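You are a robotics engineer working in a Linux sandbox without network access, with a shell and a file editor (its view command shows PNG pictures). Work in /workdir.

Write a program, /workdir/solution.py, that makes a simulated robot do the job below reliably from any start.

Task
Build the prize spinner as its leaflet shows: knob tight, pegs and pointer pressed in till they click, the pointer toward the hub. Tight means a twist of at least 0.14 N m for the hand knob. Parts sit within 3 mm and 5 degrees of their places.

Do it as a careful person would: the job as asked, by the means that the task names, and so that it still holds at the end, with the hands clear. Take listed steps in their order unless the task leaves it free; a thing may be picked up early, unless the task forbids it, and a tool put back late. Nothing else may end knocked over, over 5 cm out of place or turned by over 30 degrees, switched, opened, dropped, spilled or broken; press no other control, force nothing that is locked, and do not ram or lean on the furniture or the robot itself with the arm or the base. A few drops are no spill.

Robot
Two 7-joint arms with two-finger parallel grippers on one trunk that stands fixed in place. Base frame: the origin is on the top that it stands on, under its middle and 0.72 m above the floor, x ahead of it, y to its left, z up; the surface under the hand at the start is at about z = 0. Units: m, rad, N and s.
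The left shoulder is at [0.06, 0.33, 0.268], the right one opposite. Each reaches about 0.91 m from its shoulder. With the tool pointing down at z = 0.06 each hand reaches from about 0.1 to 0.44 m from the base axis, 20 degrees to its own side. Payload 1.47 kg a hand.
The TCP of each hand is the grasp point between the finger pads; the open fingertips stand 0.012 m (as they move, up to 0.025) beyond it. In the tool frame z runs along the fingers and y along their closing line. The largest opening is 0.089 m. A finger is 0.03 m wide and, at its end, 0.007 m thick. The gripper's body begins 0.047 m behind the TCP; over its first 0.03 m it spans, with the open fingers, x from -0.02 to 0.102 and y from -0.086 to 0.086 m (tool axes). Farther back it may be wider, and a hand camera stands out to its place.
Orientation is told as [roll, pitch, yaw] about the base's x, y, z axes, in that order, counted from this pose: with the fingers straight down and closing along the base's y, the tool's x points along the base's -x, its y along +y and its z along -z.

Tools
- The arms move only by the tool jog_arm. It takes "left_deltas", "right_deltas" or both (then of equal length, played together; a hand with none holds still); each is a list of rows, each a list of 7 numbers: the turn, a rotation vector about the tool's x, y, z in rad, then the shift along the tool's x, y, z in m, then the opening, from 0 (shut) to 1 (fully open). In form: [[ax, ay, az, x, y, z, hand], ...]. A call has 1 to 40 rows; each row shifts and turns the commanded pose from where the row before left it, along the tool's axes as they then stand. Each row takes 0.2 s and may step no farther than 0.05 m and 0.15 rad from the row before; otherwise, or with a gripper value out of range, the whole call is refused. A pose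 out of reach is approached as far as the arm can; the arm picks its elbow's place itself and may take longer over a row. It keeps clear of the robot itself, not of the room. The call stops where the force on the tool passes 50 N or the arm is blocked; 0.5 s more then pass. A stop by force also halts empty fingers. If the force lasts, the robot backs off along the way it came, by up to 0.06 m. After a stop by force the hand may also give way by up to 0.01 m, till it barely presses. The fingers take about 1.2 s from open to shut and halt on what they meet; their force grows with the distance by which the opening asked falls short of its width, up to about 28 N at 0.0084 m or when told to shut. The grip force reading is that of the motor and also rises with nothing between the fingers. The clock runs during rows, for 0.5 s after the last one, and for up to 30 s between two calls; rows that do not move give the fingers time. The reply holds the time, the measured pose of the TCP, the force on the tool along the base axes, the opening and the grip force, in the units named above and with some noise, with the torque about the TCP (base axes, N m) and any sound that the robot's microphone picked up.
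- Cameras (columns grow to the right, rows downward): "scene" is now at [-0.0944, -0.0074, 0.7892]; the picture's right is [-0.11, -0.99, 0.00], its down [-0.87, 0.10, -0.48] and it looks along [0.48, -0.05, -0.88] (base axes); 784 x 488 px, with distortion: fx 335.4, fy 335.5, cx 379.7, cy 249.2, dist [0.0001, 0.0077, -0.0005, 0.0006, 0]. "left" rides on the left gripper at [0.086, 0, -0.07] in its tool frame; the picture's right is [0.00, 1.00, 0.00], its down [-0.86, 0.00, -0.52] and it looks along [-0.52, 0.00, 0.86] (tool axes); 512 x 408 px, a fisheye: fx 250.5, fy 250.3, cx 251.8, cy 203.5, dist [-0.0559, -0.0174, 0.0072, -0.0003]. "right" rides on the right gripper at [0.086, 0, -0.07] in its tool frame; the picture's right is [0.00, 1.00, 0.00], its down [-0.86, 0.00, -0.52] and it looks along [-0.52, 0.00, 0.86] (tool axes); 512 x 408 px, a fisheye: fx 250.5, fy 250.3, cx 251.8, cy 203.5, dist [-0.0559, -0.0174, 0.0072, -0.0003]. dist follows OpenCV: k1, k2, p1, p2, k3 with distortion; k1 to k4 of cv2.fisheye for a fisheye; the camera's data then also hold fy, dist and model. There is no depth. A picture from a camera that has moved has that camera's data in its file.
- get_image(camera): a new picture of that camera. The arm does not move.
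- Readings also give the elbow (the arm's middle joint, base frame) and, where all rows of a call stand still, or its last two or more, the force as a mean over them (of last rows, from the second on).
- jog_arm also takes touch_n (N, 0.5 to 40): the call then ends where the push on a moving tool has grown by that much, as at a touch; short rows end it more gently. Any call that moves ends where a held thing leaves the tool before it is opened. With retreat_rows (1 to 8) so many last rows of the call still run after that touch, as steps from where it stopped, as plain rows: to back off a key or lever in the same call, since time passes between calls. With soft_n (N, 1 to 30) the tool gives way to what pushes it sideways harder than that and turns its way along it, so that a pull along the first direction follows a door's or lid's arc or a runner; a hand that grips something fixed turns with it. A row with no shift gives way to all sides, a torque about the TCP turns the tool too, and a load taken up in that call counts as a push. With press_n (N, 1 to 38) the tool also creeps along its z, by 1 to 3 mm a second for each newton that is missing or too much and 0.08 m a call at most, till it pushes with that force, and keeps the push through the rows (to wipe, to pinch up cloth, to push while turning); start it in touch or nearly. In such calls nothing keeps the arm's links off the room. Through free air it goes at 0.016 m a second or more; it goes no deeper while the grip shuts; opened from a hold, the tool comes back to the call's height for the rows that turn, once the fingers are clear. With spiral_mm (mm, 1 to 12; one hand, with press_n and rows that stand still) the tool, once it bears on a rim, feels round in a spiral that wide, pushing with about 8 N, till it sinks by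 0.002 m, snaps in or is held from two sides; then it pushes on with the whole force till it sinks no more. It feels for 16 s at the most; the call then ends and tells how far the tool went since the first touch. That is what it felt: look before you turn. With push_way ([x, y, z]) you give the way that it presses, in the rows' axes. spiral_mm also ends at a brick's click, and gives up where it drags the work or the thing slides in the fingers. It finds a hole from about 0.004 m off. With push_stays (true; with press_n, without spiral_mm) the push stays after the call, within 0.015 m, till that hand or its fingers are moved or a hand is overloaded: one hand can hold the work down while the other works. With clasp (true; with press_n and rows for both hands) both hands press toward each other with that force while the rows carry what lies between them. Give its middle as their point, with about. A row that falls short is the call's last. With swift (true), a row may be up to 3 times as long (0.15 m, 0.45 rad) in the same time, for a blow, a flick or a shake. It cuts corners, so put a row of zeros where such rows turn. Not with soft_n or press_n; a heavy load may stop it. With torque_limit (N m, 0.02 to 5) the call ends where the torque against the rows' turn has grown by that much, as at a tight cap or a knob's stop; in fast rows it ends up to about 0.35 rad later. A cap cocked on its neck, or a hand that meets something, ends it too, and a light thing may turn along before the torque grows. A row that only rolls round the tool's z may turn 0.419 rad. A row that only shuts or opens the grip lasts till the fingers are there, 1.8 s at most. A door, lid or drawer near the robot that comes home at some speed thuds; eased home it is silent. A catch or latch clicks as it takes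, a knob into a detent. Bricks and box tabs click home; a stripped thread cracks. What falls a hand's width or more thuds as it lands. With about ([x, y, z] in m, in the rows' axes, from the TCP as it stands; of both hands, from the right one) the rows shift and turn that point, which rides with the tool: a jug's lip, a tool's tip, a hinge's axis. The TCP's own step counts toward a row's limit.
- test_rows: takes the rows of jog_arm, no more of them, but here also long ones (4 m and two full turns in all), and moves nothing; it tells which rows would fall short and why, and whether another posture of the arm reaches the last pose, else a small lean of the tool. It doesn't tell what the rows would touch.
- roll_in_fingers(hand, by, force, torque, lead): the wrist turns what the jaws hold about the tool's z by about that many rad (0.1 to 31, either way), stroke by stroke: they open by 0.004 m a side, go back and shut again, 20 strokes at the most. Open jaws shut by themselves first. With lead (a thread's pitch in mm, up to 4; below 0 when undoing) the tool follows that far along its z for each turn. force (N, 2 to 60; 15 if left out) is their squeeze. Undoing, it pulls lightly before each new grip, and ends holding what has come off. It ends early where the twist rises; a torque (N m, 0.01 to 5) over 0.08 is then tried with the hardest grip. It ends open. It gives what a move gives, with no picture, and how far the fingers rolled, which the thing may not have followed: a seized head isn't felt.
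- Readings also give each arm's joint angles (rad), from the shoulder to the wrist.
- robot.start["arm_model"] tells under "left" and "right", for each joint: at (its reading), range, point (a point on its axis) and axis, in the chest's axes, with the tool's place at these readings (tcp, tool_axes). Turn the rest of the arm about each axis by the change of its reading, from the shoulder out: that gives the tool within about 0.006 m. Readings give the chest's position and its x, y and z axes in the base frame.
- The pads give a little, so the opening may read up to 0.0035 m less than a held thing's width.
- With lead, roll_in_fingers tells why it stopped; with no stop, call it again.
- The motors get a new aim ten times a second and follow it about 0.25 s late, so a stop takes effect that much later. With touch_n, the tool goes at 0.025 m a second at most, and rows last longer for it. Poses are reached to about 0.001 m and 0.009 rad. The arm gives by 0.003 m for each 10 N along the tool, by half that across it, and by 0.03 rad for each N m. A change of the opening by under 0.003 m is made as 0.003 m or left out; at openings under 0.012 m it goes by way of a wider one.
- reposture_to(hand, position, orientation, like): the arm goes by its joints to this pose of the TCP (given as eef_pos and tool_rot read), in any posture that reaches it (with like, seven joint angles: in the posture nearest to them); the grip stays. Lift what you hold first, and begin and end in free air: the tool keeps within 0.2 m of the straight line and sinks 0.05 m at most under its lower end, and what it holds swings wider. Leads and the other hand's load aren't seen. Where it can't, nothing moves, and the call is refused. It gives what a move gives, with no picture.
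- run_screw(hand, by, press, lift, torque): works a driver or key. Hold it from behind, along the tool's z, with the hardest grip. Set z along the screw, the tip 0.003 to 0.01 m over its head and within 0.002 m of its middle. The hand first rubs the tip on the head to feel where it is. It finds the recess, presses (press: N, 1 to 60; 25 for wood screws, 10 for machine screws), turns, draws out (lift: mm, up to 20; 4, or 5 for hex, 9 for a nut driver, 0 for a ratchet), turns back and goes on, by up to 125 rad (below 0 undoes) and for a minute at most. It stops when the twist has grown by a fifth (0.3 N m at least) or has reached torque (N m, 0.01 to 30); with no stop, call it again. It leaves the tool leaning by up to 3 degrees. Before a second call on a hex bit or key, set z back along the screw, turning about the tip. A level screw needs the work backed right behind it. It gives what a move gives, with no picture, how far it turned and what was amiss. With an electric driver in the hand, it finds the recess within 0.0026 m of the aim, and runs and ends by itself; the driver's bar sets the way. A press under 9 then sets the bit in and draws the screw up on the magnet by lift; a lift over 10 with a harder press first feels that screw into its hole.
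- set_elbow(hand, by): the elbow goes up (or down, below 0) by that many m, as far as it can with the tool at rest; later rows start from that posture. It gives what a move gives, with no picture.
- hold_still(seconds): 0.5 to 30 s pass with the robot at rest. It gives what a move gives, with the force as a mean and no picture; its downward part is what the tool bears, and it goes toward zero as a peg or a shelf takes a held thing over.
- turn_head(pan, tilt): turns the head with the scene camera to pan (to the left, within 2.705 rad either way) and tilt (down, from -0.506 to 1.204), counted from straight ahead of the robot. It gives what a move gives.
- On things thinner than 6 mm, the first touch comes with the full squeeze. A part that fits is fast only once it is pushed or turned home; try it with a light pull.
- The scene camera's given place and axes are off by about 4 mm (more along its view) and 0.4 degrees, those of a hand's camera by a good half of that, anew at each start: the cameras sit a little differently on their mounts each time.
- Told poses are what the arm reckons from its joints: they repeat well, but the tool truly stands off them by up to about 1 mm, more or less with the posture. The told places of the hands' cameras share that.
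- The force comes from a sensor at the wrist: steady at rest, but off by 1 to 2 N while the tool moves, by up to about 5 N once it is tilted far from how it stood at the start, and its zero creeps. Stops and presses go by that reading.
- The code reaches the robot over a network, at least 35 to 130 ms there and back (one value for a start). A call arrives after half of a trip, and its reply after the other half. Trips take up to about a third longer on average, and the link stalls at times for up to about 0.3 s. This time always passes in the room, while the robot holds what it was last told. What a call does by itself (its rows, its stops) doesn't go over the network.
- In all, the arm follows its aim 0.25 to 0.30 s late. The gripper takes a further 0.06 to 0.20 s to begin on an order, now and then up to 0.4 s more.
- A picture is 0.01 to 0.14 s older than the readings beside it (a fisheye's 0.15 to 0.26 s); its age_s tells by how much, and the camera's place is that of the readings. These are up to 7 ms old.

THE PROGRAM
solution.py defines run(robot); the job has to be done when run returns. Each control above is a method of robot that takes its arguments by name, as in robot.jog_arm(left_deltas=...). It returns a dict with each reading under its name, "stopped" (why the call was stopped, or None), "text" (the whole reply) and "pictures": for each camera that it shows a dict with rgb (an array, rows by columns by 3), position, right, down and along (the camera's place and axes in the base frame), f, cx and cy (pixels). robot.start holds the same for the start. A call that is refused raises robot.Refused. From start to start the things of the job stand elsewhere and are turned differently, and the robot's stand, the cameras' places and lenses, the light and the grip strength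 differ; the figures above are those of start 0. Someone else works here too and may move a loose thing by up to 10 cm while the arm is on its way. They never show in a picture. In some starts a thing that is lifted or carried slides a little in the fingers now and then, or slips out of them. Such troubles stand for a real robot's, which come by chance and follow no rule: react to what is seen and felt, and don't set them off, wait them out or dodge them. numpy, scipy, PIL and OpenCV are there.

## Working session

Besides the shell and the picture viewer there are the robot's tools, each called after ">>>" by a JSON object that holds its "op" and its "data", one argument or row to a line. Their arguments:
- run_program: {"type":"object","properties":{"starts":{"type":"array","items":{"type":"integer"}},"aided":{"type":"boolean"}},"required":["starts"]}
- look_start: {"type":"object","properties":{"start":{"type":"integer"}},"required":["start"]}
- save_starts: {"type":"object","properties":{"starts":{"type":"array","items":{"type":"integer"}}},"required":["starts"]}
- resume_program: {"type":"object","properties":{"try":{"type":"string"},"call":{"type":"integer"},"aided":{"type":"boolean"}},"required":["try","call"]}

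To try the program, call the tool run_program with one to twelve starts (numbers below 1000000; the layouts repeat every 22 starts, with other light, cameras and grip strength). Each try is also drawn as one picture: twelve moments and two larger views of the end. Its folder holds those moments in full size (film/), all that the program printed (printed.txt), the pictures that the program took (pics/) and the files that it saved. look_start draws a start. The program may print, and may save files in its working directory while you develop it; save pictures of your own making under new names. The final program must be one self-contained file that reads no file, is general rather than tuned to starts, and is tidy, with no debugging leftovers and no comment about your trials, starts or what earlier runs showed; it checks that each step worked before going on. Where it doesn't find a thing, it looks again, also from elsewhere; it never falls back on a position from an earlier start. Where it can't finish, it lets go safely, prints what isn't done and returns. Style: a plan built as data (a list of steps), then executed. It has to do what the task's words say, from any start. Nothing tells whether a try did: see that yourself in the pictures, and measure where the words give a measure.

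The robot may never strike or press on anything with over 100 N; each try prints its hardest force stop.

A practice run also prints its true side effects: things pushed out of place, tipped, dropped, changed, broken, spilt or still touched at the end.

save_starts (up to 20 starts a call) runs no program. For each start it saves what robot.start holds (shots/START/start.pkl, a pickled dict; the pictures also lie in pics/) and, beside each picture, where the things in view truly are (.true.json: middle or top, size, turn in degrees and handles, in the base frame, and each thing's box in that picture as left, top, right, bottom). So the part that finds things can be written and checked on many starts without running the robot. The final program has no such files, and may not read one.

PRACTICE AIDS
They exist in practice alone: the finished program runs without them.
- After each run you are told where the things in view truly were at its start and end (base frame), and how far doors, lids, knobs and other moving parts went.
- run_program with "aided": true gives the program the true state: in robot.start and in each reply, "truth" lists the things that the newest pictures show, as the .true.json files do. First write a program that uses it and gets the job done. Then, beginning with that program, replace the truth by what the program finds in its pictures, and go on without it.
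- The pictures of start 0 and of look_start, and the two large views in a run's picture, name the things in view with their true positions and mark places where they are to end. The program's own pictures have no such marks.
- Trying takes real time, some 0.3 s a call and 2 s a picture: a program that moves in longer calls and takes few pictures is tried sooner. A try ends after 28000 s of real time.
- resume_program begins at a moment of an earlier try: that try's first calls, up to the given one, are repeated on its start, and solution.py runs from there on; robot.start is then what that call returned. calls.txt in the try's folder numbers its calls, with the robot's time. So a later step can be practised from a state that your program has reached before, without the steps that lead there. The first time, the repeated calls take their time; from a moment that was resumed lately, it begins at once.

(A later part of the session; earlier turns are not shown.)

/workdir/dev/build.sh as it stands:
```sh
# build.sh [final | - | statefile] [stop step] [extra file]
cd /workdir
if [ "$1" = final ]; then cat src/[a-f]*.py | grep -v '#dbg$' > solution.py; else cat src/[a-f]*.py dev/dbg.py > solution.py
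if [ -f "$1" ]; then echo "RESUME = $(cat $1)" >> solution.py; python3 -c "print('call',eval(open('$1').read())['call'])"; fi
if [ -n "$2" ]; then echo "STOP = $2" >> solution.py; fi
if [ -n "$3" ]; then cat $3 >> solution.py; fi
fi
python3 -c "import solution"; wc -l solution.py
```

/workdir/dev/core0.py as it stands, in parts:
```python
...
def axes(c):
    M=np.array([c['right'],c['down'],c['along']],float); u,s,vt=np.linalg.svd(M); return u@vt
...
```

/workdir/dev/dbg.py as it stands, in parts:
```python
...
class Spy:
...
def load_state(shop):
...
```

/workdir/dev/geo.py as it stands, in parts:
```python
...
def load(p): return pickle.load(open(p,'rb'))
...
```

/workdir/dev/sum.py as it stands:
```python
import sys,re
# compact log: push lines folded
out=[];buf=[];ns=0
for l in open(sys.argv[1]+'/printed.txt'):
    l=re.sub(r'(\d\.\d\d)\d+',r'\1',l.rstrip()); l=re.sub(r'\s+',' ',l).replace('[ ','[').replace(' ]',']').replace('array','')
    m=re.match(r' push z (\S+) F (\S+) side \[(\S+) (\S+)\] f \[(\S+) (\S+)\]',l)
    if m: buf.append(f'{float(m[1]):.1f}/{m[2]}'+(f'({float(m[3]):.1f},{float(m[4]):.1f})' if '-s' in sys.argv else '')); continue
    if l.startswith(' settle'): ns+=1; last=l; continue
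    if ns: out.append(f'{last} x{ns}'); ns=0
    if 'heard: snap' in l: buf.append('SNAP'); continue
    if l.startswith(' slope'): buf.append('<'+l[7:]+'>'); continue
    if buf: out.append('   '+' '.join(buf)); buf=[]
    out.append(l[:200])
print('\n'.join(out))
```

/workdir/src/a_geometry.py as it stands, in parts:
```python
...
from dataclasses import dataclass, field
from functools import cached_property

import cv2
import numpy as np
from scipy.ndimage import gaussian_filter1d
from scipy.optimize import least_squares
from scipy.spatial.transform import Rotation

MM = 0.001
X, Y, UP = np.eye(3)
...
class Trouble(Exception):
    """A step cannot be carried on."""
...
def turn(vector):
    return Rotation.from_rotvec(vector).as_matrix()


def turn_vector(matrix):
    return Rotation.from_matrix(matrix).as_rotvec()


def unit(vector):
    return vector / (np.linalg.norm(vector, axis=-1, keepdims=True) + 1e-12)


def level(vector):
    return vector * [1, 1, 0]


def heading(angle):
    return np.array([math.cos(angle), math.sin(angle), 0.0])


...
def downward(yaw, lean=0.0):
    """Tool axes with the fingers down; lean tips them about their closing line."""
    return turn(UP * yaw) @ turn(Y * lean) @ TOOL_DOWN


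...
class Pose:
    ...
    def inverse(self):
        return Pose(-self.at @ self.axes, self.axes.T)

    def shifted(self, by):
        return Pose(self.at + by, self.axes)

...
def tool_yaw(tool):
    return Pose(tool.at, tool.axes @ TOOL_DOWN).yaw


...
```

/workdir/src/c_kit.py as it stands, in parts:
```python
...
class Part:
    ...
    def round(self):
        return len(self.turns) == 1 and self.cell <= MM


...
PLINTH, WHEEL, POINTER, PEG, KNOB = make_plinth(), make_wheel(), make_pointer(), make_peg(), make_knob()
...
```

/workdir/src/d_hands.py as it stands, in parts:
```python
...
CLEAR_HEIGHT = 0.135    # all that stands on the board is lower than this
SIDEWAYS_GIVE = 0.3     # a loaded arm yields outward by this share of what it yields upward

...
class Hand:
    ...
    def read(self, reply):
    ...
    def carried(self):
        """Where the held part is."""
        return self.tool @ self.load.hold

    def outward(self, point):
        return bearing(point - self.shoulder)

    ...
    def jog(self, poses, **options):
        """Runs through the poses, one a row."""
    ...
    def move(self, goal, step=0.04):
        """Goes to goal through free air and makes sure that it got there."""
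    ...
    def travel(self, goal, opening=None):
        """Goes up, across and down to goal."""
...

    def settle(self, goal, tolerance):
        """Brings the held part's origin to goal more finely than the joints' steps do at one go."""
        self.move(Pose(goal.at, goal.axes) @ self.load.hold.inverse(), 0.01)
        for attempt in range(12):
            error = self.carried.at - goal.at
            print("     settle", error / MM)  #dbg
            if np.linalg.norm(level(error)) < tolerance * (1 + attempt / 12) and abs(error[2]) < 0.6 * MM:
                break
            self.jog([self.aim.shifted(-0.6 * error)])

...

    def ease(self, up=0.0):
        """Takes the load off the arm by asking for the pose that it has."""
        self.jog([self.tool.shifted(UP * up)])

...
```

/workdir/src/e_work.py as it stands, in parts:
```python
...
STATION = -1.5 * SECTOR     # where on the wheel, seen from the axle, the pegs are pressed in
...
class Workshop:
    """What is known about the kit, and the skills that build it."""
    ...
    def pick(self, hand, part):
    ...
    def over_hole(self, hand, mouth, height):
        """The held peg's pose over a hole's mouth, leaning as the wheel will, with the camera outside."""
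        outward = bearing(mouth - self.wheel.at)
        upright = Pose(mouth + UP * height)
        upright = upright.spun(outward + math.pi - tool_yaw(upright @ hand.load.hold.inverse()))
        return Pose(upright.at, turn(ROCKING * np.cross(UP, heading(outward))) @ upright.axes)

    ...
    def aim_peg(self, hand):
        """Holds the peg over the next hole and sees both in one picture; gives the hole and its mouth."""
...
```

```bash
cd /workdir; python3 dev/sum.py runs/026_start0 | grep -E "TRIAL|TRUTH|settle|hold|SNAP|~" | cut -c1-220
```

```text
 hold peg [-0.48 -0.00 -0.09] [0. 0.05 -0.] sup 0.70 44
 settle [0.15 0.02 -0.10] x1
TRIAL 15 1 0.7 2 0 | r 0.6 t 0.5 z -1.7 f -0.7 | r 1.2 t 0.6 f 0.1 | 3.1/2.8 3.3/4.8 miss [278.1 -82.2] -1
 hold peg [-0.10 -0. -0.02] [-0. -0.30 -0.] sup 0.87 41
 settle [-0.01 -0.20 0.08] x4
TRIAL 2.4 0 0 2 0 | r 0.2 t 0.1 z -1.5 f -0.3 | r 0.1 t 0.6 f -0.2 | 3.1/1.2 3.5/2.3 4.0/3.3 4.8/4.4 5.2/5.0 HIT [277.8 -81.8] 1
 hold peg [-0.16 -0.00 -0.03] [-0. -0.56 0.] sup 0.93 41
 settle [0.10 0.20 0.15] x6
TRIAL 15 1 0.7 2 0 | r 0.8 t 0.1 z -2.0 f -0.5 | r 0.8 t 0.5 f 0.4 | 3.0/2.7 3.2/5.2 miss [277.9 -81.9] 2
 hold peg [0.07 0. 0.01] [0. 0.35 0.] sup 0.88 41
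 settle [0.23 -0.08 -0.20] x6
TRIAL 2.4 0 0 2 0 | r -0.2 t 0.3 z -2.2 f -0.1 | r 0.6 t 0.5 f -0.9 | 2.9/1.6 3.2/4.4 3.4/6.7 miss [277.8 -81.8] 3
 hold peg [-0.07 -0. -0.01] [-0. -0.27 -0.] sup 0.89 41
 settle [0.15 0.18 -0.12] x11
TRIAL 15 1 0.7 2 0 | r -0.3 t -0.6 z -1.9 f -1.7 | r -0.0 t 0.4 f -0.6 | 3.7/1.8 3.8/2.0 4.9/3.6 5.1/4.7 HIT [277.8 -81.9] 5
 hold peg [-0.14 -0.00 -0.03] [-0. -0.50 -0.] sup 0.89 41
 settle [0.18 0.10 0.05] x4
TRIAL 2.4 0 0 2 0 | r 0.1 t 0.6 z -1.2 f 0.5 | r 0.1 t 0.8 f -1.5 | 2.9/2.5 3.2/4.4 3.3/4.5 3.4/6.9 miss [277.9 -81.9] 5
 hold peg [-0.17 -0.00 -0.03] [-0. -0.50 -0.] sup 0.87 41
 settle [0.08 -0.01 -0.03] x2
TRIAL 15 1 0.7 2 0 | r 0.8 t -0.0 z -1.7 f -0.4 | r 0.4 t 1.0 f -0.9 | 3.7/1.6 4.1/2.5 4.4/3.0 5.0/4.9 HIT [278. -82.] 2
 hold peg [-0.36 -0.00 -0.08] [-0. -1.47 -0.] sup 0.89 41
 settle [0.06 0.20 0.19] x7
TRIAL 2.4 0 0 2 0 | r 0.1 t 0.1 z -2.0 f -0.1 | r -0.1 t 0.7 f 0.0 | 3.2/2.2 3.5/4.5 3.7/7.0 miss [277.9 -82.1] 3
 hold peg [-0.21 -0.00 -0.05] [-0. -0.60 0.] sup 0.99 42
 settle [0.01 0.03 -0.04] x8
TRIAL 15 1 0.7 2 0 | r 0.1 t -0.1 z -1.3 f -0.3 | r 1.0 t 0.2 f 0.2 | 2.8/0.7 3.2/3.0 3.4/5.0 miss [277.8 -82.3] 1
 hold peg [0.12 0.00 0.03] [0. 0.35 0.] sup 0.87 41
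 settle [-0.09 -0.21 -0.18] x9
TRIAL 2.4 0 0 2 0 | r 0.0 t 0.2 z -1.4 f -0.2 | r -0.1 t 0.8 f 0.0 | 3.0/1.6 3.2/4.6 miss [278. -82.2] 3
 hold peg [-0.05 -0. -0.01] [-0. -0.28 -0.] sup 0.94 41
 hold peg [0.05 0. 0.01] [0. 0.11 0.] sup 0.78 41
 settle [-0.27 -0.10 0.13] x9
TRIAL 15 1 0.7 2 0 | r 0.3 t 0.5 z -2.0 f -0.1 | r 0.7 t 0.8 f 1.8 | 3.2/3.0 3.2/3.0 3.7/5.2 miss [278. -82.1] -3
 hold peg [0.14 0.00 0.04] [0. 0.59 0.] sup 0.80 41
 settle [-0.25 0.31 0.16] x12
TRIAL 2.4 0 0 2 0 | r 0.2 t 1.0 z -1.8 f 0.2 | r 0.2 t 0.8 f -0.5 | 3.0/1.8 3.2/2.9 3.4/5.7 miss [277.8 -81.8] 0
 hold peg [0.02 0. 0.00] [-0. 0.04 -0.] sup 0.88 41
 settle [0.49 -0.26 0.43] x12
TRIAL 15 1 0.7 2 0 | r 0.6 t 0.4 z -2.0 f 0.4 | r 0.5 t 0.5 f 1.4 | 3.4/2.4 3.6/4.8 miss [277.7 -82.1] 4
 hold peg [-0.07 -0. -0.01] [-0. -0.13 0.] sup 0.95 41
 settle [-0.26 -0.02 -0.06] x8
TRIAL 15 1 0.7 2 0 | r 0.3 t 0.3 z -1.7 f -2.1 | r -0.2 t 0.7 f -0.9 | 3.5/1.6 3.9/2.5 4.7/3.7 5.0/4.5 5.4/6.7 6.1/8.9 HIT [277.9 -82.] 2
TRUTH pressed [([0.31, -0.15, 0.07], 3)]
TRIAL ease [0.03 0.44 -4.71] [0.4 0.1 1.6]
TRIAL ease [0.03 0.24 -3.61] [0.3 -0.1 0.8]
TRIAL ease [-0.06 0.34 -2.41] [0.3 -0.2 0.5]
 ~ 218 jog_arm ['heard: thud']
TRUTH released []
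TRUTH risen []
TRIAL top 31.0/0.0 30.2/-0.3 29.3/0.1 28.0/-0.2 26.8/-0.3 25.8/-0.2 24.6/-0.1 23.3/-0.1 22.7/-0.2 22.4/0.0 21.4/0.0 20.1/-0.2 18.7/-0.4 17.9/0.1 16.7/0.1 15.6/-0.2 14.7/-0.3 13.2/-0.4 13.3/-0.1 12.2/-
TRUTH end []
```

```bash
cd /workdir; cat > dev/x3.py <<'E'
def run(robot):
    robot=Spy(robot); shop=Workshop(robot); load_state(shop); h=shop.hands['right']
    out=heading(STATION); tan=np.cross(UP,out)
    base=Pose(shop.wheel.at+out*.075+UP*.06,downward(STATION+math.pi,.2))
    h.travel(base,.012); h.aim=base; h.jog([base])
    L=[]
    def go(d,rows=1):
        p=base.shifted(d*MM); h.jog([p]*rows)
        L.append((d,(h.tool.at-base.at)/MM,h.joints,turn_vector(h.tool.axes@base.axes.T)))
    for k in list(range(0,13))+list(range(11,-13,-1))+list(range(-11,1)): go(tan*.2*k)
    for k in list(range(0,13))+list(range(11,-1,-1)): go(-UP*.4*k)
    for k in range(4): go(0*UP,3)
    for k in range(4): go(UP*5.); go(0*UP)
    pickle.dump(L,open('L.pkl','wb'))
E
sh dev/build.sh dev/st0_8.txt 99 dev/x3.py; grep follow runs/025_start0/printed.txt | awk '{print $(NF-5)}' | tr '\n' ' '
```

```text
call 160
1267 solution.py
-0.92 -1.55 -1.17 -4.94 -4.84 -3.40 -2.01 -8.36 -8.26 -5.29 -9.28 -3.00 -2.70 3.50 3.82 4.08 1.53 -2.37 -3.65 -3.93 
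```

>>> {"op": "resume_program", "data": {
  "try": "020_start0",
  "call": 160
}}

```text
start 0: the program ran to its end; ended at 420 s after 89 calls; force stops 0; side effects: none; picture: runs/027_start0/film.png
truly, at the start (base frame, m): spinner plinth middle [0.304, -0.084, 0.055], turned -91.0 degrees; axle collar middle [0.233, 0.322, 0.019], turned -91.0 degrees; thrust bearing middle [0.232, 0.247, 0.017], turned -91.0 degrees; thick washer middle [0.366, -0.402, 0.022], turned -91.0 degrees; painted wheel middle [0.405, 0.268, 0.026], turned -91.0 degrees; wheel peg middle [0.222, -0.228, 0.029], turned -1.0 degrees; wheel peg middle [0.222, -0.286, 0.029], turned -1.0 degrees; wheel peg middle [0.221, -0.344, 0.029], turned -1.0 degrees; wheel peg middle [0.221, -0.402, 0.029], turned -1.0 degrees; wheel peg middle [0.282, -0.228, 0.029], turned -1.0 degrees; wheel peg middle [0.282, -0.286, 0.029], turned -1.0 degrees; wheel peg middle [0.281, -0.344, 0.029], turned -1.0 degrees; wheel peg middle [0.281, -0.402, 0.029], turned -1.0 degrees; hand knob middle [0.367, -0.324, 0.023], turned -1.0 degrees; wheel pointer middle [0.366, -0.244, 0.046], turned -91.0 degrees; spinner board middle [0.344, -0.034, 0.013], turned -91.0 degrees
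truly, at the end (base frame, m): spinner plinth middle [0.303, -0.083, 0.055], turned -91.0 degrees; thick washer middle [0.278, -0.082, 0.088], turned -143.0 degrees; painted wheel middle [0.278, -0.082, 0.072], turned -91.0 degrees; wheel peg middle [0.222, -0.228, 0.029], turned -1.0 degrees; wheel peg middle [0.222, -0.286, 0.029], turned -1.0 degrees; wheel peg middle [0.221, -0.344, 0.029], turned -1.0 degrees; wheel peg middle [0.221, -0.402, 0.029], turned -1.0 degrees; wheel peg middle [0.282, -0.228, 0.029], turned -1.0 degrees; wheel peg middle [0.282, -0.286, 0.029], turned -1.0 degrees; wheel peg middle [0.281, -0.344, 0.029], turned -1.0 degrees; wheel peg middle [0.281, -0.402, 0.029], turned -1.0 degrees; hand knob middle [0.278, -0.082, 0.102], turned 98.0 degrees; wheel pointer middle [0.366, -0.244, 0.046], turned -91.0 degrees; spinner board middle [0.344, -0.034, 0.013], turned -91.0 degrees; leaflet middle [0.626, -0.291, 0.133], turned -92.0 degrees; leaflet middle [0.632, 0.17, 0.133], turned -90.0 degrees
```

```bash
cd /workdir; python3 - <<'E'
import pickle,numpy as np
np.set_printoptions(precision=1,suppress=True,linewidth=200)
L=pickle.load(open('runs/027_start0/L.pkl','rb'))
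a=np.radians(-67.5); B=np.array([[np.cos(a),np.sin(a),0],[-np.sin(a),np.cos(a),0],[0,0,1]])
j0=np.array(L[0][2]); print(j0.tolist())
for d,p,j,r in L: print(B@d,B@p,np.round((np.array(j)-j0)*1000).astype(int))
E
```

```text
[-0.017, -0.473, 0.78, 2.717, 0.182, 0.846, 1.749]
[0. 0. 0.] [-0.3  0.   0.5] [0 0 0 0 0 0 0]
[-0.   0.2  0. ] [-0.3  0.   0.5] [0 0 0 0 0 0 0]
[-0.   0.4  0. ] [-0.3  0.   0.5] [0 0 0 0 0 0 0]
[-0.   0.6  0. ] [0.2 1.1 0.6] [-4  4  2 -3 -4 -1 -2]
[-0.   0.8  0. ] [0.3 1.  0.6] [-4  4  2 -1 -4 -1 -2]
[0. 1. 0.] [0.3 1.  0.6] [-4  4  2 -1 -4 -1 -2]
[-0.   1.2  0. ] [0.3 1.  0.6] [-4  4  2 -1 -4 -1 -2]
[-0.   1.4  0. ] [-0.5  1.3  0.4] [-6  7  4 -5 -6 -1  2]
[-0.   1.6  0. ] [-0.5  1.2  0.3] [-6  7  4 -5 -4 -1  2]
[-0.   1.8  0. ] [-0.   2.3  0.7] [-9 10  4 -7 -7 -3  2]
[0. 2. 0.] [-0.1  2.2  0.6] [-9 10  4 -7 -7 -3  2]
[-0.   2.2  0. ] [-0.1  2.2  0.6] [-9 10  4 -7 -7 -3  2]
[-0.   2.4  0. ] [-0.1  2.2  0.6] [-9 10  4 -7 -7 -3  2]
[-0.   2.2  0. ] [-0.1  2.2  0.6] [-9 10  4 -7 -7 -3  2]
[0. 2. 0.] [-0.1  2.2  0.6] [-9 10  4 -7 -7 -3  2]
[-0.   1.8  0. ] [-0.1  2.2  0.6] [-9 10  4 -7 -7 -3  2]
[-0.   1.6  0. ] [-0.1  2.2  0.6] [-9 10  4 -7 -7 -3  2]
[-0.   1.4  0. ] [-0.1  2.2  0.6] [-9 10  4 -7 -7 -3  2]
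[-0.   1.2  0. ] [-0.7  1.2  0.2] [-6  7  4 -5 -6 -3  2]
[0. 1. 0.] [-0.7  1.2  0.3] [-6  7  4 -5 -6 -3  2]
[-0.   0.8  0. ] [0.3 0.9 0.4] [-4  5  2 -1 -4 -3  0]
[-0.   0.6  0. ] [0.2 0.9 0.5] [-4  5  2 -3 -4 -3  0]
[-0.   0.4  0. ] [0.3 0.9 0.4] [-4  5  2 -1 -4 -3  0]
[-0.   0.2  0. ] [-0.1 -0.1  0.4] [ 0  2  2  0 -2 -1  0]
[0. 0. 0.] [-0.2 -0.   0.4] [-2  2  2  0 -2 -1  0]
[ 0.  -0.2  0. ] [-0.2 -0.   0.4] [-2  2  2  0 -2 -1  0]
[ 0.  -0.4  0. ] [-0.2 -0.   0.4] [-2  2  2  0 -2 -1  0]
[ 0.  -0.6  0. ] [-0.2 -0.   0.4] [-2  2  2  0 -2 -1  0]
[ 0.  -0.8  0. ] [-0.2 -0.   0.4] [-2  2  2  0 -2 -1  0]
[-0. -1.  0.] [ 0.  -0.8  0.4] [ 1 -2  0  2  0 -1 -2]
[ 0.  -1.2  0. ] [-0.1 -0.7  0.4] [ 1 -2  0  2  0  0 -2]
[ 0.  -1.4  0. ] [-0.  -0.6  0.4] [ 1 -2  0  2  0 -1 -2]
[ 0.  -1.6  0. ] [-0.6 -1.6  0. ] [ 5 -5  0  4  3  0 -2]
[ 0.  -1.8  0. ] [-0.6 -1.5  0. ] [ 3 -5  0  4  3  0 -2]
[-0. -2.  0.] [-0.6 -1.5  0. ] [ 3 -5  0  4  3  0 -2]
[ 0.  -2.2  0. ] [ 0.4 -2.1  0.2] [ 5 -7 -3  7  3  0 -4]
[ 0.  -2.4  0. ] [ 0.4 -2.1  0.2] [ 5 -7 -3  6  3  0 -4]
[ 0.  -2.2  0. ] [ 0.4 -2.2  0.2] [ 5 -7 -3  6  3  0 -4]
[-0. -2.  0.] [ 0.4 -2.2  0.2] [ 5 -7 -3  6  3  0 -4]
[ 0.  -1.8  0. ] [ 0.4 -2.1  0.2] [ 5 -7 -3  6  3  0 -4]
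[ 0.  -1.6  0. ] [-0.4 -1.5  0.1] [ 3 -3  0  4  3  0 -2]
[ 0.  -1.4  0. ] [-0.4 -1.5  0.2] [ 3 -3  0  4  3  0 -2]
[ 0.  -1.2  0. ] [-0.1 -0.7  0.4] [ 1  0  0  2  0 -1 -2]
[-0. -1.  0.] [-0.  -0.6  0.4] [ 1 -2  0  2  0 -1 -2]
[ 0.  -0.8  0. ] [-0.1 -0.7  0.4] [ 1 -2  0  2  0 -1 -2]
[ 0.  -0.6  0. ] [-0.  -0.6  0.4] [ 1 -2  0  2  0 -1 -2]
[ 0.  -0.4  0. ] [-0.1 -0.7  0.4] [ 1 -2  0  2  0 -1 -2]
[ 0.  -0.2  0. ] [-0.1 -0.7  0.4] [ 1 -2  0  2  0 -1 -2]
[0. 0. 0.] [0.4 0.2 0. ] [-2  2  0  0 -2 -3 -2]
[0. 0. 0.] [0.4 0.1 0. ] [-2  2  0  0 -2 -3 -2]
[ 0.   0.  -0.4] [0.4 0.1 0. ] [-2  2  0  0 -2 -3 -2]
[ 0.   0.  -0.8] [ 0.5 -0.  -0.8] [-4  5  2  2 -4 -6  0]
[ 0.   0.  -1.2] [ 0.5  0.  -0.8] [-4  5  2  2 -4 -6  0]
[ 0.   0.  -1.6] [ 0.5  0.  -0.8] [-4  5  2  2 -4 -6  0]
[ 0.  0. -2.] [-0.4  0.7 -1.8] [ -6  10   7   0  -6 -10   5]
[ 0.   0.  -2.4] [-0.5  0.6 -1.8] [ -6  10   7   0  -6 -10   5]
[ 0.   0.  -2.8] [-0.3  0.6 -3.1] [ -7  14   9   2  -6 -15   7]
[ 0.   0.  -3.2] [-0.3  0.6 -3.1] [ -7  14   9   2  -6 -15   5]
[ 0.   0.  -3.6] [-0.4  0.6 -3. ] [ -7  14   9   2  -6 -15   5]
[ 0.  0. -4.] [-0.3  0.6 -4.2] [ -9  16  11   4  -7 -19   7]
[ 0.   0.  -4.4] [-0.3  0.6 -4.1] [ -9  16  11   4  -7 -19   7]
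[ 0.   0.  -4.8] [-0.6  0.4 -5. ] [ -9  19  12   4  -7 -22   9]
[ 0.   0.  -4.4] [-0.6  0.6 -4.3] [ -9  16  11   4  -7 -19   7]
[ 0.  0. -4.] [-0.6  0.6 -4.3] [ -9  17  11   4  -7 -19   9]
[ 0.   0.  -3.6] [-0.5  0.5 -3.4] [ -7  14   9   2  -6 -15   7]
[ 0.   0.  -3.2] [-0.5  0.6 -3.4] [ -7  14   9   2  -6 -15   7]
[ 0.   0.  -2.8] [-0.4  0.5 -2.5] [ -6  10   7   2  -6 -12   5]
[ 0.   0.  -2.4] [-0.4  0.5 -2.5] [ -6  10   7   2  -6 -12   5]
[ 0.  0. -2.] [-0.4  0.5 -2.6] [ -6  10   7   2  -6 -12   5]
[ 0.   0.  -1.6] [-0.5  0.8 -1.2] [-4  9  5  0 -4 -8  3]
[ 0.   0.  -1.2] [-0.5  0.6 -1.3] [-6  9  5  0 -4 -8  3]
[ 0.   0.  -0.8] [-0.5  0.6 -0.4] [-4  5  4 -1 -4 -5  2]
[ 0.   0.  -0.4] [-0.4  0.6 -0.4] [-4  5  4 -1 -4 -5  2]
[0. 0. 0.] [-0.7  0.5  0.5] [-2  4  2 -1 -2 -1  0]
[0. 0. 0.] [-0.7  0.5  0.5] [-2  4  2 -1 -2 -1  0]
[0. 0. 0.] [-0.7  0.5  0.5] [-2  4  2 -1 -2 -1  0]
[0. 0. 0.] [-0.7  0.5  0.5] [-2  4  2 -1 -2 -1  0]
[0. 0. 0.] [-0.7  0.5  0.5] [-2  4  2 -1 -2 -1  0]
[0. 0. 5.] [-0.1  0.3  5.7] [  5 -12  -9  -7   1  18  -7]
[0. 0. 0.] [-0.2 -0.   0.1] [-2  4  2 -1 -2 -1  2]
[0. 0. 5.] [-0.  -0.1  5.4] [  5 -14  -9  -7   3  18  -7]
[0. 0. 0.] [0.  0.1 0.5] [ 0  2  0  0 -2 -1 -2]
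[0. 0. 5.] [ 0.2 -0.2  5.5] [  7 -14 -10  -5   3  18  -9]
[0. 0. 0.] [-0.2 -0.   0.3] [-2  2  2 -1 -2 -1  0]
[0. 0. 5.] [ 0.  -0.   5.6] [  5 -12 -10  -7   1  18  -7]
[0. 0. 0.] [-0.2 -0.   0.5] [ 0  2  0 -1 -2  0  0]
```

```bash
cd /workdir; cat > dev/x3.py <<'E'
def run(robot):
    robot=Spy(robot); shop=Workshop(robot); load_state(shop); h=shop.hands['right']
    out=heading(-math.pi/2); tan=np.cross(UP,out)
    base=Pose(shop.wheel.at+out*.075+UP*.06,downward(math.pi/2,0))
    h.travel(base,.012); h.aim=base; h.jog([base])
    L=[]
    def go(d,r=np.zeros(3),rows=1):
        p=Pose(base.at+d*MM,turn(r*MM)@base.axes); h.jog([p]*rows)
        L.append((d,r,(h.tool.at-base.at)/MM,turn_vector(h.tool.axes@base.axes.T)/MM,h.tool.at/MM))
    O=np.zeros(3)
    for k in list(range(0,16))+list(range(14,-1,-1)): go(X*.25*k)
    for k in list(range(0,13))+list(range(11,-1,-1)): go(O,Y*2.5*k)
    for k in list(range(0,9))+list(range(7,-1,-1)): go(O,X*2.5*k)
    for k in range(1,7): go(-UP*1.*k)
    for k in range(1,5): go(-UP*6-Y*k)
    for k in range(1,6): go(-UP*6-Y*4,X*40*k)
    pickle.dump(L,open('L.pkl','wb'))
E
sh dev/build.sh dev/st0_8.txt 99 dev/x3.py
```

```text
call 160
1270 solution.py
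```

>>> {"op": "resume_program", "data": {
  "try": "020_start0",
  "call": 160
}}

```text
start 0: the program ran to its end; ended at 420 s after 91 calls; force stops 0; side effects: none; picture: runs/028_start0/film.png
truly, at the start (base frame, m): spinner plinth middle [0.304, -0.084, 0.055], turned -91.0 degrees; axle collar middle [0.233, 0.322, 0.019], turned -91.0 degrees; thrust bearing middle [0.232, 0.247, 0.017], turned -91.0 degrees; thick washer middle [0.366, -0.402, 0.022], turned -91.0 degrees; painted wheel middle [0.405, 0.268, 0.026], turned -91.0 degrees; wheel peg middle [0.222, -0.228, 0.029], turned -1.0 degrees; wheel peg middle [0.222, -0.286, 0.029], turned -1.0 degrees; wheel peg middle [0.221, -0.344, 0.029], turned -1.0 degrees; wheel peg middle [0.221, -0.402, 0.029], turned -1.0 degrees; wheel peg middle [0.282, -0.228, 0.029], turned -1.0 degrees; wheel peg middle [0.282, -0.286, 0.029], turned -1.0 degrees; wheel peg middle [0.281, -0.344, 0.029], turned -1.0 degrees; wheel peg middle [0.281, -0.402, 0.029], turned -1.0 degrees; hand knob middle [0.367, -0.324, 0.023], turned -1.0 degrees; wheel pointer middle [0.366, -0.244, 0.046], turned -91.0 degrees; spinner board middle [0.344, -0.034, 0.013], turned -91.0 degrees
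truly, at the end (base frame, m): spinner plinth middle [0.303, -0.083, 0.055], turned -91.0 degrees; thick washer middle [0.278, -0.082, 0.088], turned -143.0 degrees; painted wheel middle [0.278, -0.082, 0.072], turned -91.0 degrees; wheel peg middle [0.222, -0.228, 0.029], turned -1.0 degrees; wheel peg middle [0.222, -0.286, 0.029], turned -1.0 degrees; wheel peg middle [0.221, -0.344, 0.029], turned -1.0 degrees; wheel peg middle [0.221, -0.402, 0.029], turned -1.0 degrees; wheel peg middle [0.282, -0.228, 0.029], turned -1.0 degrees; wheel peg middle [0.282, -0.286, 0.029], turned -1.0 degrees; wheel peg middle [0.281, -0.344, 0.029], turned -1.0 degrees; wheel peg middle [0.281, -0.402, 0.029], turned -1.0 degrees; hand knob middle [0.278, -0.082, 0.102], turned 98.0 degrees; wheel pointer middle [0.366, -0.244, 0.046], turned -91.0 degrees; spinner board middle [0.344, -0.034, 0.013], turned -91.0 degrees; leaflet middle [0.632, 0.17, 0.133], turned -90.0 degrees; leaflet middle [0.626, -0.291, 0.133], turned -92.0 degrees
```

```bash
cd /workdir; python3 - <<'E'
import pickle,numpy as np
L=pickle.load(open('runs/028_start0/L.pkl','rb'))
f=lambda v,n=1:' '.join(f'{x+0:.{n}f}' for x in v)
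last=None
for d,r,p,q,a in L:
    s=np.r_[p,q/10]
    if last is None or abs(s-last).max()>.25: print(f(d,2),'|',f(r),'->',f(p),'|',f(q,0),'|',f(a))
    last=s
E
```

```text
0.00 0.00 0.00 | 0.0 0.0 0.0 -> 0.5 0.1 0.5 | 0 -2 3 | 278.9 -157.8 120.2
0.75 0.00 0.00 | 0.0 0.0 0.0 -> 1.5 -0.3 0.4 | 0 -2 3 | 279.9 -158.2 120.1
1.75 0.00 0.00 | 0.0 0.0 0.0 -> 2.4 -0.3 0.4 | 0 -2 3 | 280.8 -158.2 120.1
2.75 0.00 0.00 | 0.0 0.0 0.0 -> 3.4 -0.4 0.4 | 0 -2 3 | 281.8 -158.3 120.1
3.75 0.00 0.00 | 0.0 0.0 0.0 -> 4.5 -0.3 0.3 | 0 -2 3 | 282.9 -158.2 120.0
3.25 0.00 0.00 | 0.0 0.0 0.0 -> 3.3 -0.3 0.2 | 0 -2 3 | 281.7 -158.2 119.9
2.25 0.00 0.00 | 0.0 0.0 0.0 -> 2.5 -0.2 0.2 | 0 -2 3 | 280.9 -158.1 119.9
1.25 0.00 0.00 | 0.0 0.0 0.0 -> 1.4 -0.3 0.3 | 0 -2 3 | 279.8 -158.2 120.0
0.25 0.00 0.00 | 0.0 0.0 0.0 -> 0.6 -0.0 0.1 | 0 -2 3 | 279.0 -157.9 119.8
0.00 0.00 0.00 | 0.0 5.0 0.0 -> 0.8 -0.1 0.0 | -0 7 3 | 279.2 -158.0 119.7
0.00 0.00 0.00 | 0.0 12.5 0.0 -> 0.9 -0.2 0.0 | 2 16 4 | 279.3 -158.1 119.7
0.00 0.00 0.00 | 0.0 22.5 0.0 -> 1.0 -0.1 -0.1 | 4 24 3 | 279.4 -158.0 119.6
0.00 0.00 0.00 | 0.0 17.5 0.0 -> 0.8 -0.0 -0.1 | 2 16 3 | 279.2 -157.9 119.6
0.00 0.00 0.00 | 0.0 7.5 0.0 -> 0.7 -0.0 -0.1 | -0 7 3 | 279.1 -157.9 119.6
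0.00 0.00 0.00 | 0.0 0.0 0.0 -> 0.7 0.1 -0.1 | 0 -2 3 | 279.1 -157.8 119.6
0.00 0.00 0.00 | 7.5 0.0 0.0 -> 0.7 -0.2 -0.1 | 9 -3 3 | 279.1 -158.1 119.6
0.00 0.00 0.00 | 17.5 0.0 0.0 -> 0.7 -0.2 -0.2 | 17 5 3 | 279.1 -158.1 119.5
0.00 0.00 0.00 | 12.5 0.0 0.0 -> 0.8 -0.2 -0.2 | 9 5 3 | 279.2 -158.1 119.5
0.00 0.00 0.00 | 2.5 0.0 0.0 -> 0.6 -0.0 -0.3 | 0 -2 3 | 279.0 -157.9 119.4
0.00 0.00 -2.00 | 0.0 0.0 0.0 -> 0.4 -0.1 -1.2 | 0 -2 3 | 278.8 -158.0 118.5
0.00 0.00 -3.00 | 0.0 0.0 0.0 -> 0.3 -0.1 -2.3 | 0 -2 3 | 278.7 -158.0 117.4
0.00 0.00 -4.00 | 0.0 0.0 0.0 -> 0.3 -0.1 -3.5 | 0 -2 3 | 278.7 -158.0 116.2
0.00 0.00 -5.00 | 0.0 0.0 0.0 -> 0.3 -0.3 -4.5 | 0 -2 3 | 278.7 -158.2 115.2
0.00 0.00 -6.00 | 0.0 0.0 0.0 -> 0.2 -0.0 -5.9 | 0 -2 3 | 278.6 -157.9 113.8
0.00 -1.00 -6.00 | 0.0 0.0 0.0 -> 0.2 -1.3 -5.8 | 0 -2 3 | 278.6 -159.2 113.9
0.00 -2.00 -6.00 | 0.0 0.0 0.0 -> 0.0 -2.3 -5.8 | 0 -2 3 | 278.4 -160.2 113.9
0.00 -3.00 -6.00 | 0.0 0.0 0.0 -> 0.9 -3.4 -5.8 | 0 -2 3 | 279.3 -161.3 113.9
0.00 -4.00 -6.00 | 0.0 0.0 0.0 -> 0.6 -4.5 -5.9 | 0 -2 3 | 279.0 -162.4 113.8
0.00 -4.00 -6.00 | 40.0 0.0 0.0 -> 0.9 -3.8 -5.7 | 37 3 3 | 279.3 -161.7 114.0
0.00 -4.00 -6.00 | 80.0 0.0 0.0 -> -0.2 -4.2 -5.8 | 77 -4 3 | 278.2 -162.1 113.9
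0.00 -4.00 -6.00 | 120.0 0.0 0.0 -> 0.2 -4.3 -6.1 | 124 4 1 | 278.6 -162.2 113.6
0.00 -4.00 -6.00 | 160.0 0.0 0.0 -> 0.0 -4.1 -6.0 | 159 -2 4 | 278.4 -162.0 113.7
0.00 -4.00 -6.00 | 200.0 0.0 0.0 -> 0.3 -4.3 -5.8 | 199 2 1 | 278.7 -162.2 113.9
```

```bash
cd /workdir; python3 - <<'E'
def sub(f,a,b,n=1):
    s=open(f).read(); assert s.count(a)>=1,(f,a); open(f,'w').write(s.replace(a,b,n))
s=open('src/d_hands.py').read()
a=s.index('    def settle('); b=s.index('    def ease(')
s=s[:a]+'''    def settle(self, goal, tolerance=0.15 * MM):
        """Brings the held part's origin to goal more finely than one step of the arm, by tilting it a little."""
        def badness(tool):
            pose = tool @ self.load.hold
            return np.linalg.norm(level(pose.at - goal.at)) + 0.008 * np.linalg.norm(turn_vector(pose.axes @ goal.axes.T))

        self.move(goal @ self.load.hold.inverse(), 0.01)
        for _ in range(5):
            error = self.carried.at - goal.at
            print("     settle", error / MM)  #dbg
            yawed = turn(UP * tool_yaw(self.tool))
            steps = [Pose(self.tool.at + SHIFT_STEP * np.array([x, y, 0]),
                          turn(TURN_STEP * yawed @ [roll, pitch, 0]) @ self.tool.axes)
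                     for x, y, roll, pitch in product(range(-1, 2), range(-1, 2), range(-2, 3), range(-2, 3))]
            best = min(steps, key=badness)
            if np.linalg.norm(level(error)) < tolerance or badness(best) > badness(self.tool) - 0.05 * MM:
                break
            self.jog([best])
        self.jog([self.tool])

    def push(self, line, idle):
        """Presses down step by step, keeping the held part's origin on the plumb line through line.

        Yields its height and the force beyond idle that the hand has taken up.
        """
        stiff, force = 0.0, 0.0
        while True:
            before = self.carried.at
            astray = level(line - before)
            astray[abs(astray) < 0.55 * SHIFT_STEP] = 0
            give = SIDEWAYS_GIVE * stiff * SHIFT_STEP * heading(self.outward(line))
            self.jog([self.aim.shifted(0.7 * astray - give - UP * SHIFT_STEP)])
            if self.stopped:
                raise Trouble(f"the {self.side} arm was stopped: {self.stopped}")
            height, force = self.carried.at[2], self.force[2] - idle
            stiff = np.clip(1 - (before[2] - height) / SHIFT_STEP, 0, 1) * (force > 1.5)
            print("     push z %.2f F %.1f side %s f %s" % (height / MM, force, np.round((self.carried.at - line)[:2] / MM, 2), self.force[:2]))  #dbg
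            yield height, force

'''+s[b:]
s=s.replace('''SIDEWAYS_GIVE =''','''SHIFT_STEP, TURN_STEP = 1 * MM, math.radians(0.5)   # the smallest moves that an arm makes
SIDEWAYS_GIVE =''',1)
open('src/d_hands.py','w').write(s)
sub('src/a_geometry.py','from functools import cached_property\n','from functools import cached_property\nfrom itertools import product\n')
sub('src/a_geometry.py','from scipy.optimize import least_squares\n','')
E
cat > dev/x2.py <<'E'
def trial(shop,h,extra,side=0.,stay=0):
    hole,mouth=shop.aim_peg(h)
    out=unit(level(mouth-shop.wheel.at)); tan=np.cross(UP,out)
    base=shop.over_hole(h,mouth+tan*side*MM-out*1.0*MM,1.5*MM)
    h.settle(Pose(base.at,turn(math.radians(2+extra)*tan)@base.axes)); idle=h.force[2]
    s=(h.carried.at-mouth)/MM
    h.jog([h.aim.shifted(-UP*1*MM),h.aim.shifted(-UP*2*MM),h.aim.shifted(-UP*3*MM)])
    c=(h.carried.at-mouth)/MM; low=h.aim
    h.jog([Pose(low.at,turn(-tan*TURN_STEP*k)@low.axes) for k in (1,2,3,4,5,6,7)])
    f1=h.force.copy(); a=(h.carried.at-mouth)/MM
    end=Pose(low.at,turn(-tan*TURN_STEP*4.5)@low.axes)@h.load.hold
    h.jog([Pose(end.at-UP*2*MM*k,turn(-tan*math.radians(extra)*k)@end.axes)@h.load.hold.inverse() for k in (0,.33,.66,1)])
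    f2=h.force.copy(); b=(h.carried.at-mouth)/MM
    log=[(-b[2],h.force[2]-idle)]
    for z,F in h.push(end.at,idle):
        log.append(((mouth[2]-z)/MM,F))
        if F>4.5 or len(log)>11: break
    hit=log[-1][0]>4.5
    print('TRIAL',extra,side,'| s r %.1f t %.2f | c r %.1f t %.2f | r %.1f t %.2f z %.1f f %.1f | r %.1f t %.1f f %.1f |'%(s@out,s@tan,c@out,c@tan,a@out,a@tan,a[2],f1@out,b@out,b@tan,f2@out),' '.join('%.1f/%.1f'%x for x in log),'HIT' if hit else 'miss',round(np.degrees(shop.wheel.yaw)))
    h.jog([h.tool,h.tool.shifted(UP*2*MM),h.tool.shifted(UP*5*MM),h.tool.shifted(UP*10*MM)])
def run(robot):
    robot=Spy(robot); shop=Workshop(robot); load_state(shop); h=shop.hands['right']
    shop.sighted['peg']=[Pose(np.array([.2824,-.3442,.014]))]
    shop.pick(h,PEG)
    for side in (0,0,.3,-.3,0,.3,-.3,0):
        for extra in (0,6): trial(shop,h,extra,side)
E
sh dev/build.sh dev/st0_8.txt 99 dev/x2.py
```

```text
call 160
1290 solution.py
```

>>> {"op": "resume_program", "data": {
  "try": "020_start0",
  "call": 160
}}

```text
start 0: the program ran to its end; ended at 559 s after 204 calls; force stops 0; side effects: spinner peg6 is still touched; picture: runs/029_start0/film.png
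truly, at the start (base frame, m): spinner plinth middle [0.304, -0.084, 0.055], turned -91.0 degrees; axle collar middle [0.233, 0.322, 0.019], turned -91.0 degrees; thrust bearing middle [0.232, 0.247, 0.017], turned -91.0 degrees; thick washer middle [0.366, -0.402, 0.022], turned -91.0 degrees; painted wheel middle [0.405, 0.268, 0.026], turned -91.0 degrees; wheel peg middle [0.222, -0.228, 0.029], turned -1.0 degrees; wheel peg middle [0.222, -0.286, 0.029], turned -1.0 degrees; wheel peg middle [0.221, -0.344, 0.029], turned -1.0 degrees; wheel peg middle [0.221, -0.402, 0.029], turned -1.0 degrees; wheel peg middle [0.282, -0.228, 0.029], turned -1.0 degrees; wheel peg middle [0.282, -0.286, 0.029], turned -1.0 degrees; wheel peg middle [0.281, -0.344, 0.029], turned -1.0 degrees; wheel peg middle [0.281, -0.402, 0.029], turned -1.0 degrees; hand knob middle [0.367, -0.324, 0.023], turned -1.0 degrees; wheel pointer middle [0.366, -0.244, 0.046], turned -91.0 degrees; spinner board middle [0.344, -0.034, 0.013], turned -91.0 degrees
truly, at the end (base frame, m): spinner plinth middle [0.303, -0.083, 0.055], turned -91.0 degrees; thick washer middle [0.278, -0.082, 0.088], turned -141.0 degrees; painted wheel middle [0.278, -0.082, 0.072], turned -87.0 degrees; wheel peg middle [0.222, -0.228, 0.029], turned -1.0 degrees; wheel peg middle [0.222, -0.286, 0.029], turned -1.0 degrees; wheel peg middle [0.221, -0.344, 0.029], turned -1.0 degrees; wheel peg middle [0.221, -0.402, 0.029], turned -1.0 degrees; wheel peg middle [0.282, -0.228, 0.029], turned -1.0 degrees; wheel peg middle [0.282, -0.286, 0.029], turned -1.0 degrees; wheel peg middle [0.318, -0.154, 0.091], turned 73.0 degrees; wheel peg middle [0.281, -0.402, 0.029], turned -1.0 degrees; hand knob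 middle [0.278, -0.082, 0.102], turned 98.0 degrees; wheel pointer middle [0.366, -0.244, 0.046], turned -91.0 degrees; spinner board middle [0.344, -0.034, 0.013], turned -91.0 degrees; leaflet middle [0.626, -0.291, 0.133], turned -92.0 degrees; leaflet middle [0.632, 0.17, 0.133], turned -90.0 degrees
e [0.12 0.08] f [ 0.4 -1.5]
TRIAL 6 0.3 | s r -0.9 t 0.39 | c r -1.2 t 0.51 | r 0.8 t 0.31 z -0.8 f 0.2 | r 0.4 t 1.0 f -0.1 | 2.9/0.8 3.1/2.0 3.4/5.2 miss -4
   middle 0.2658563177022205
   hold peg [0.2293 0.0001 0.0695] [-0.      0.6703  0.    ] sup 0.88 42
   follow [277.6979 -82.0363  59.7523] yaw -1.74 tilt 0.03 sup 0.88 58
   rim [-0.0093  0.0651 -0.0024] sup 1.00 24
     settle [-0.3573 -0.5909 -0.5368]
     settle [ 0.4148 -0.2285 -0.2596]
     settle [ 0.2726  0.5273 -0.4225]
     settle [-0.2016 -0.2045 -0.4716]
     settle [ 0.1726  0.5273 -0.6225]
     push z 64.43 F 2.7 side [-0.23 -0.17] f [ 0.9 -0.4]
     push z 63.63 F 4.1 side [ 0.31 -0.16] f [ 0.8 -0.8]
     push z 63.33 F 5.1 side [0.61 0.04] f [ 0.8 -1.1]
TRIAL 0 -0.3 | s r -0.8 t -0.31 | c r -0.1 t 0.07 | r 1.7 t -0.22 z -1.5 f -3.0 | r 1.0 t 0.1 f -0.1 | 3.6/1.9 4.3/2.7 5.1/4.1 5.4/5.1 HIT -2
   middle 0.2709717571833248
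   hold peg [-0.8683 -0.0005 -0.2522] [ 0.     -2.6999 -0.    ] sup 0.80 40
   follow [277.6868 -82.2232  59.7213] yaw -1.54 tilt 0.04 sup 0.86 58
   rim [-0.0154  0.0682 -0.0039] sup 1.00 24
     settle [ 0.1077 -0.8169 -0.0136]
     settle [ 0.1227  0.13   -0.0115]
     push z 65.33 F 2.0 side [0.66 0.61] f [ 0.9 -0.3]
     push z 65.13 F 4.8 side [-0.08  0.43] f [0.7 0.1]
TRIAL 6 -0.3 | s r -1.2 t 0.03 | c r -1.4 t 0.00 | r 0.7 t 0.03 z -1.2 f -0.3 | r 0.1 t 0.2 f 0.4 | 3.2/0.0 3.4/2.0 3.6/4.8 miss -2
   middle 0.24651830837774114
   hold peg [-0.2244 -0.0002 -0.0768] [ 0.     -0.5787  0.    ] sup 0.77 40
   follow [278.1496 -82.0773  59.7712] yaw 0.82 tilt 0.05 sup 0.90 59
   rim [-0.0343  0.0202 -0.0104] sup 1.00 24
     settle [-0.1709  0.1393 -0.4928]
     push z 65.01 F 2.4 side [0.04 0.5 ] f [0.4 0. ]
     push z 64.90 F 4.4 side [0.37 0.73] f [0. 1.]
     push z 64.60 F 6.9 side [0.73 0.95] f [0.2 0.9]
TRIAL 0 0 | s r -1.2 t 0.12 | c r -1.5 t 0.21 | r 0.4 t -0.13 z -2.0 f -0.0 | r -0.3 t -0.1 f -0.2 | 3.5/1.2 3.7/2.4 3.8/4.4 4.1/6.9 miss 1
   middle 0.2517476104755417
   hold peg [0.2636 0.0002 0.0932] [-0.      0.9241  0.    ] sup 0.80 40
   follow [277.8406 -81.9271  59.7677] yaw 5.58 tilt 0.05 sup 0.89 56
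   rim [0.0025 0.0365 0.0006] sup 0.98 17
     settle [ 0.5315 -0.424  -0.2225]
     settle [ 0.0795 -0.0335 -0.2071]
     push z 64.92 F 2.5 side [0.33 0.23] f [ 0.8 -0.2]
     push z 65.02 F 4.7 side [1.03 0.4 ] f [0.9 0. ]
TRIAL 6 0 | s r -1.0 t -0.03 | c r -1.1 t 0.15 | r 0.9 t -0.29 z -1.5 f 0.3 | r 0.5 t 0.2 f 0.1 | 3.7/0.7 3.8/2.5 3.7/4.7 miss 6
```

```bash
cd /workdir; python3 dev/sum.py runs/029_start0 | grep -E "TRIAL|TRUTH|settle|hold|SNAP|~" | cut -c1-220
```

```text
 hold peg [-0.21 -0.00 -0.04] [-0. -0.00 -0.] sup 0.80 44
 settle [0.15 -0.04 -0.79] x4
TRIAL 0 0 | s r -1.0 t 0.20 | c r -1.0 t 0.30 | r 0.9 t 0.46 z -2.2 f -0.3 | r 0.6 t 1.2 f 0.6 | 2.8/4.5 2.9/4.6 miss -1
 hold peg [0.03 0. 0.00] [-0. 0.08 -0.] sup 0.79 44
 settle [-0.16 0.03 0.15] x3
TRIAL 6 0 | s r -1.1 t -0.14 | c r -0.8 t -0.01 | r 1.1 t -0.36 z -1.0 f -1.2 | r 1.0 t -0.2 f 0.2 | 3.1/0.6 3.5/2.2 4.3/3.7 4.6/4.7 HIT -5
 hold peg [-0.63 -0.00 -0.12] [-0. -2.29 0.] sup 0.75 43
 settle [0.05 0.07 0.34] x3
TRIAL 0 0 | s r -1.0 t 0.17 | c r -0.9 t 0.34 | r 1.3 t 0.69 z -0.9 f -0.2 | r 0.2 t 0.2 f -0.3 | 2.5/0.6 3.0/2.8 3.3/5.3 miss -5
 hold peg [-0.12 -0.00 -0.03] [-0. 0.19 0.] sup 0.84 43
 settle [0.26 -0.06 -0.08] x1
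TRIAL 6 0 | s r -0.6 t 0.28 | c r -0.7 t 0.63 | r 0.8 t 0.12 z -1.7 f -0.1 | r 0.3 t 0.4 f 0.9 | 3.0/2.0 3.1/3.0 3.2/4.9 miss -1
 hold peg [0.15 0.00 0.03] [0. 0.40 0.] sup 0.86 43
 settle [0.34 0.41 -0.07] x5
TRIAL 0 0.3 | s r -0.9 t 1.04 | c r -0.8 t 1.63 | r 1.7 t 1.21 z -1.3 f 0.6 | r 0.9 t 1.4 f -0.0 | 3.0/1.8 3.3/5.2 miss 2
 hold peg [0.08 0. 0.01] [0. 0.19 0.] sup 0.86 44
 settle [-0.14 0.20 -0.60] x5
TRIAL 6 0.3 | s r -1.1 t 0.17 | c r -0.5 t 1.00 | r 1.5 t 0.58 z -2.0 f 0.4 | r 0.6 t 1.1 f 1.6 | 3.2/2.8 3.4/4.6 miss 2
 hold peg [-0.13 -0.00 -0.03] [-0. -0.29 0.] sup 0.77 44
 settle [0.02 -0.09 0.29] x2
TRIAL 0 -0.3 | s r -0.9 t -0.15 | c r -0.4 t 0.11 | r 1.6 t -0.42 z -1.2 f -0.1 | r 1.1 t -0.1 f -0.2 | 2.7/0.7 3.0/2.1 3.4/4.5 3.6/7.0 miss 6
 hold peg [0.06 0. 0.01] [-0. 0.16 0.] sup 0.82 44
 settle [-0.03 -0.26 0.18] x5
TRIAL 6 -0.3 | s r -1.0 t -0.51 | c r -0.9 t -0.37 | r 1.7 t -0.31 z -1.3 f -1.6 | r 1.0 t -0.1 f 1.5 | 2.9/1.0 3.5/3.0 4.7/3.7 5.0/5.2 HIT 3
 hold peg [-0.79 -0.00 -0.18] [0. -2.41 0.] sup 0.82 41
 settle [-0.00 -0.17 -0.56] x1
TRIAL 0 0 | s r -0.9 t 0.06 | c r -0.8 t 0.02 | r 1.5 t 0.22 z -2.1 f -0.4 | r 0.8 t -0.2 f 0.6 | 3.2/2.2 3.7/5.1 miss 2
 hold peg [-0.00 -0. -0.00] [0. 0.00 -0.] sup 0.83 42
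 settle [-0.02 0.04 -0.21] x3
TRIAL 6 0 | s r -1.1 t -0.01 | c r -0.5 t 0.31 | r 0.8 t -0.40 z -1.7 f -1.3 | r 0.3 t 0.6 f 1.2 | 3.4/1.6 4.2/2.7 4.9/4.2 5.1/5.5 HIT -1
 hold peg [-0.50 -0.00 -0.14] [0. -1.49 -0.] sup 0.73 41
 settle [0.16 -0.09 0.11] x2
TRIAL 0 0.3 | s r -0.9 t 0.33 | c r -0.9 t 0.55 | r 1.6 t 0.56 z -1.5 f 0.1 | r 0.4 t 0.5 f -0.7 | 2.7/0.5 2.9/2.1 3.1/4.7 miss -1
 hold peg [0.08 0.00 0.02] [-0. 0.11 -0.] sup 0.86 41
 settle [-0.00 0.20 0.60] x1
TRIAL 6 0.3 | s r -0.9 t 0.39 | c r -1.2 t 0.51 | r 0.8 t 0.31 z -0.8 f 0.2 | r 0.4 t 1.0 f -0.1 | 2.9/0.8 3.1/2.0 3.4/5.2 miss -4
 hold peg [0.22 0.00 0.06] [-0. 0.67 0.] sup 0.88 42
 settle [0.17 0.52 -0.62] x5
TRIAL 0 -0.3 | s r -0.8 t -0.31 | c r -0.1 t 0.07 | r 1.7 t -0.22 z -1.5 f -3.0 | r 1.0 t 0.1 f -0.1 | 3.6/1.9 4.3/2.7 5.1/4.1 5.4/5.1 HIT -2
 hold peg [-0.86 -0.00 -0.25] [0. -2.69 -0.] sup 0.80 40
 settle [0.12 0.13 -0.01] x2
TRIAL 6 -0.3 | s r -1.2 t 0.03 | c r -1.4 t 0.00 | r 0.7 t 0.03 z -1.2 f -0.3 | r 0.1 t 0.2 f 0.4 | 3.2/0.0 3.4/2.0 3.6/4.8 miss -2
 hold peg [-0.22 -0.00 -0.07] [0. -0.57 0.] sup 0.77 40
 settle [-0.17 0.13 -0.49] x1
TRIAL 0 0 | s r -1.2 t 0.12 | c r -1.5 t 0.21 | r 0.4 t -0.13 z -2.0 f -0.0 | r -0.3 t -0.1 f -0.2 | 3.5/1.2 3.7/2.4 3.8/4.4 4.1/6.9 miss 1
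 hold peg [0.26 0.00 0.09] [-0. 0.92 0.] sup 0.80 40
 settle [0.07 -0.03 -0.20] x2
TRIAL 6 0 | s r -1.0 t -0.03 | c r -1.1 t 0.15 | r 0.9 t -0.29 z -1.5 f 0.3 | r 0.5 t 0.2 f 0.1 | 3.7/0.7 3.8/2.5 3.7/4.7 miss 6
```

```bash
cd /workdir; grep -l spiral runs/*/calls.txt; grep -h -i -E "spiral|felt|drag" runs/*/printed.txt | cut -c1-420 | head -20; grep -h spiral runs/*/calls.txt | cut -c1-300 | head
```

```text
(no output)
```

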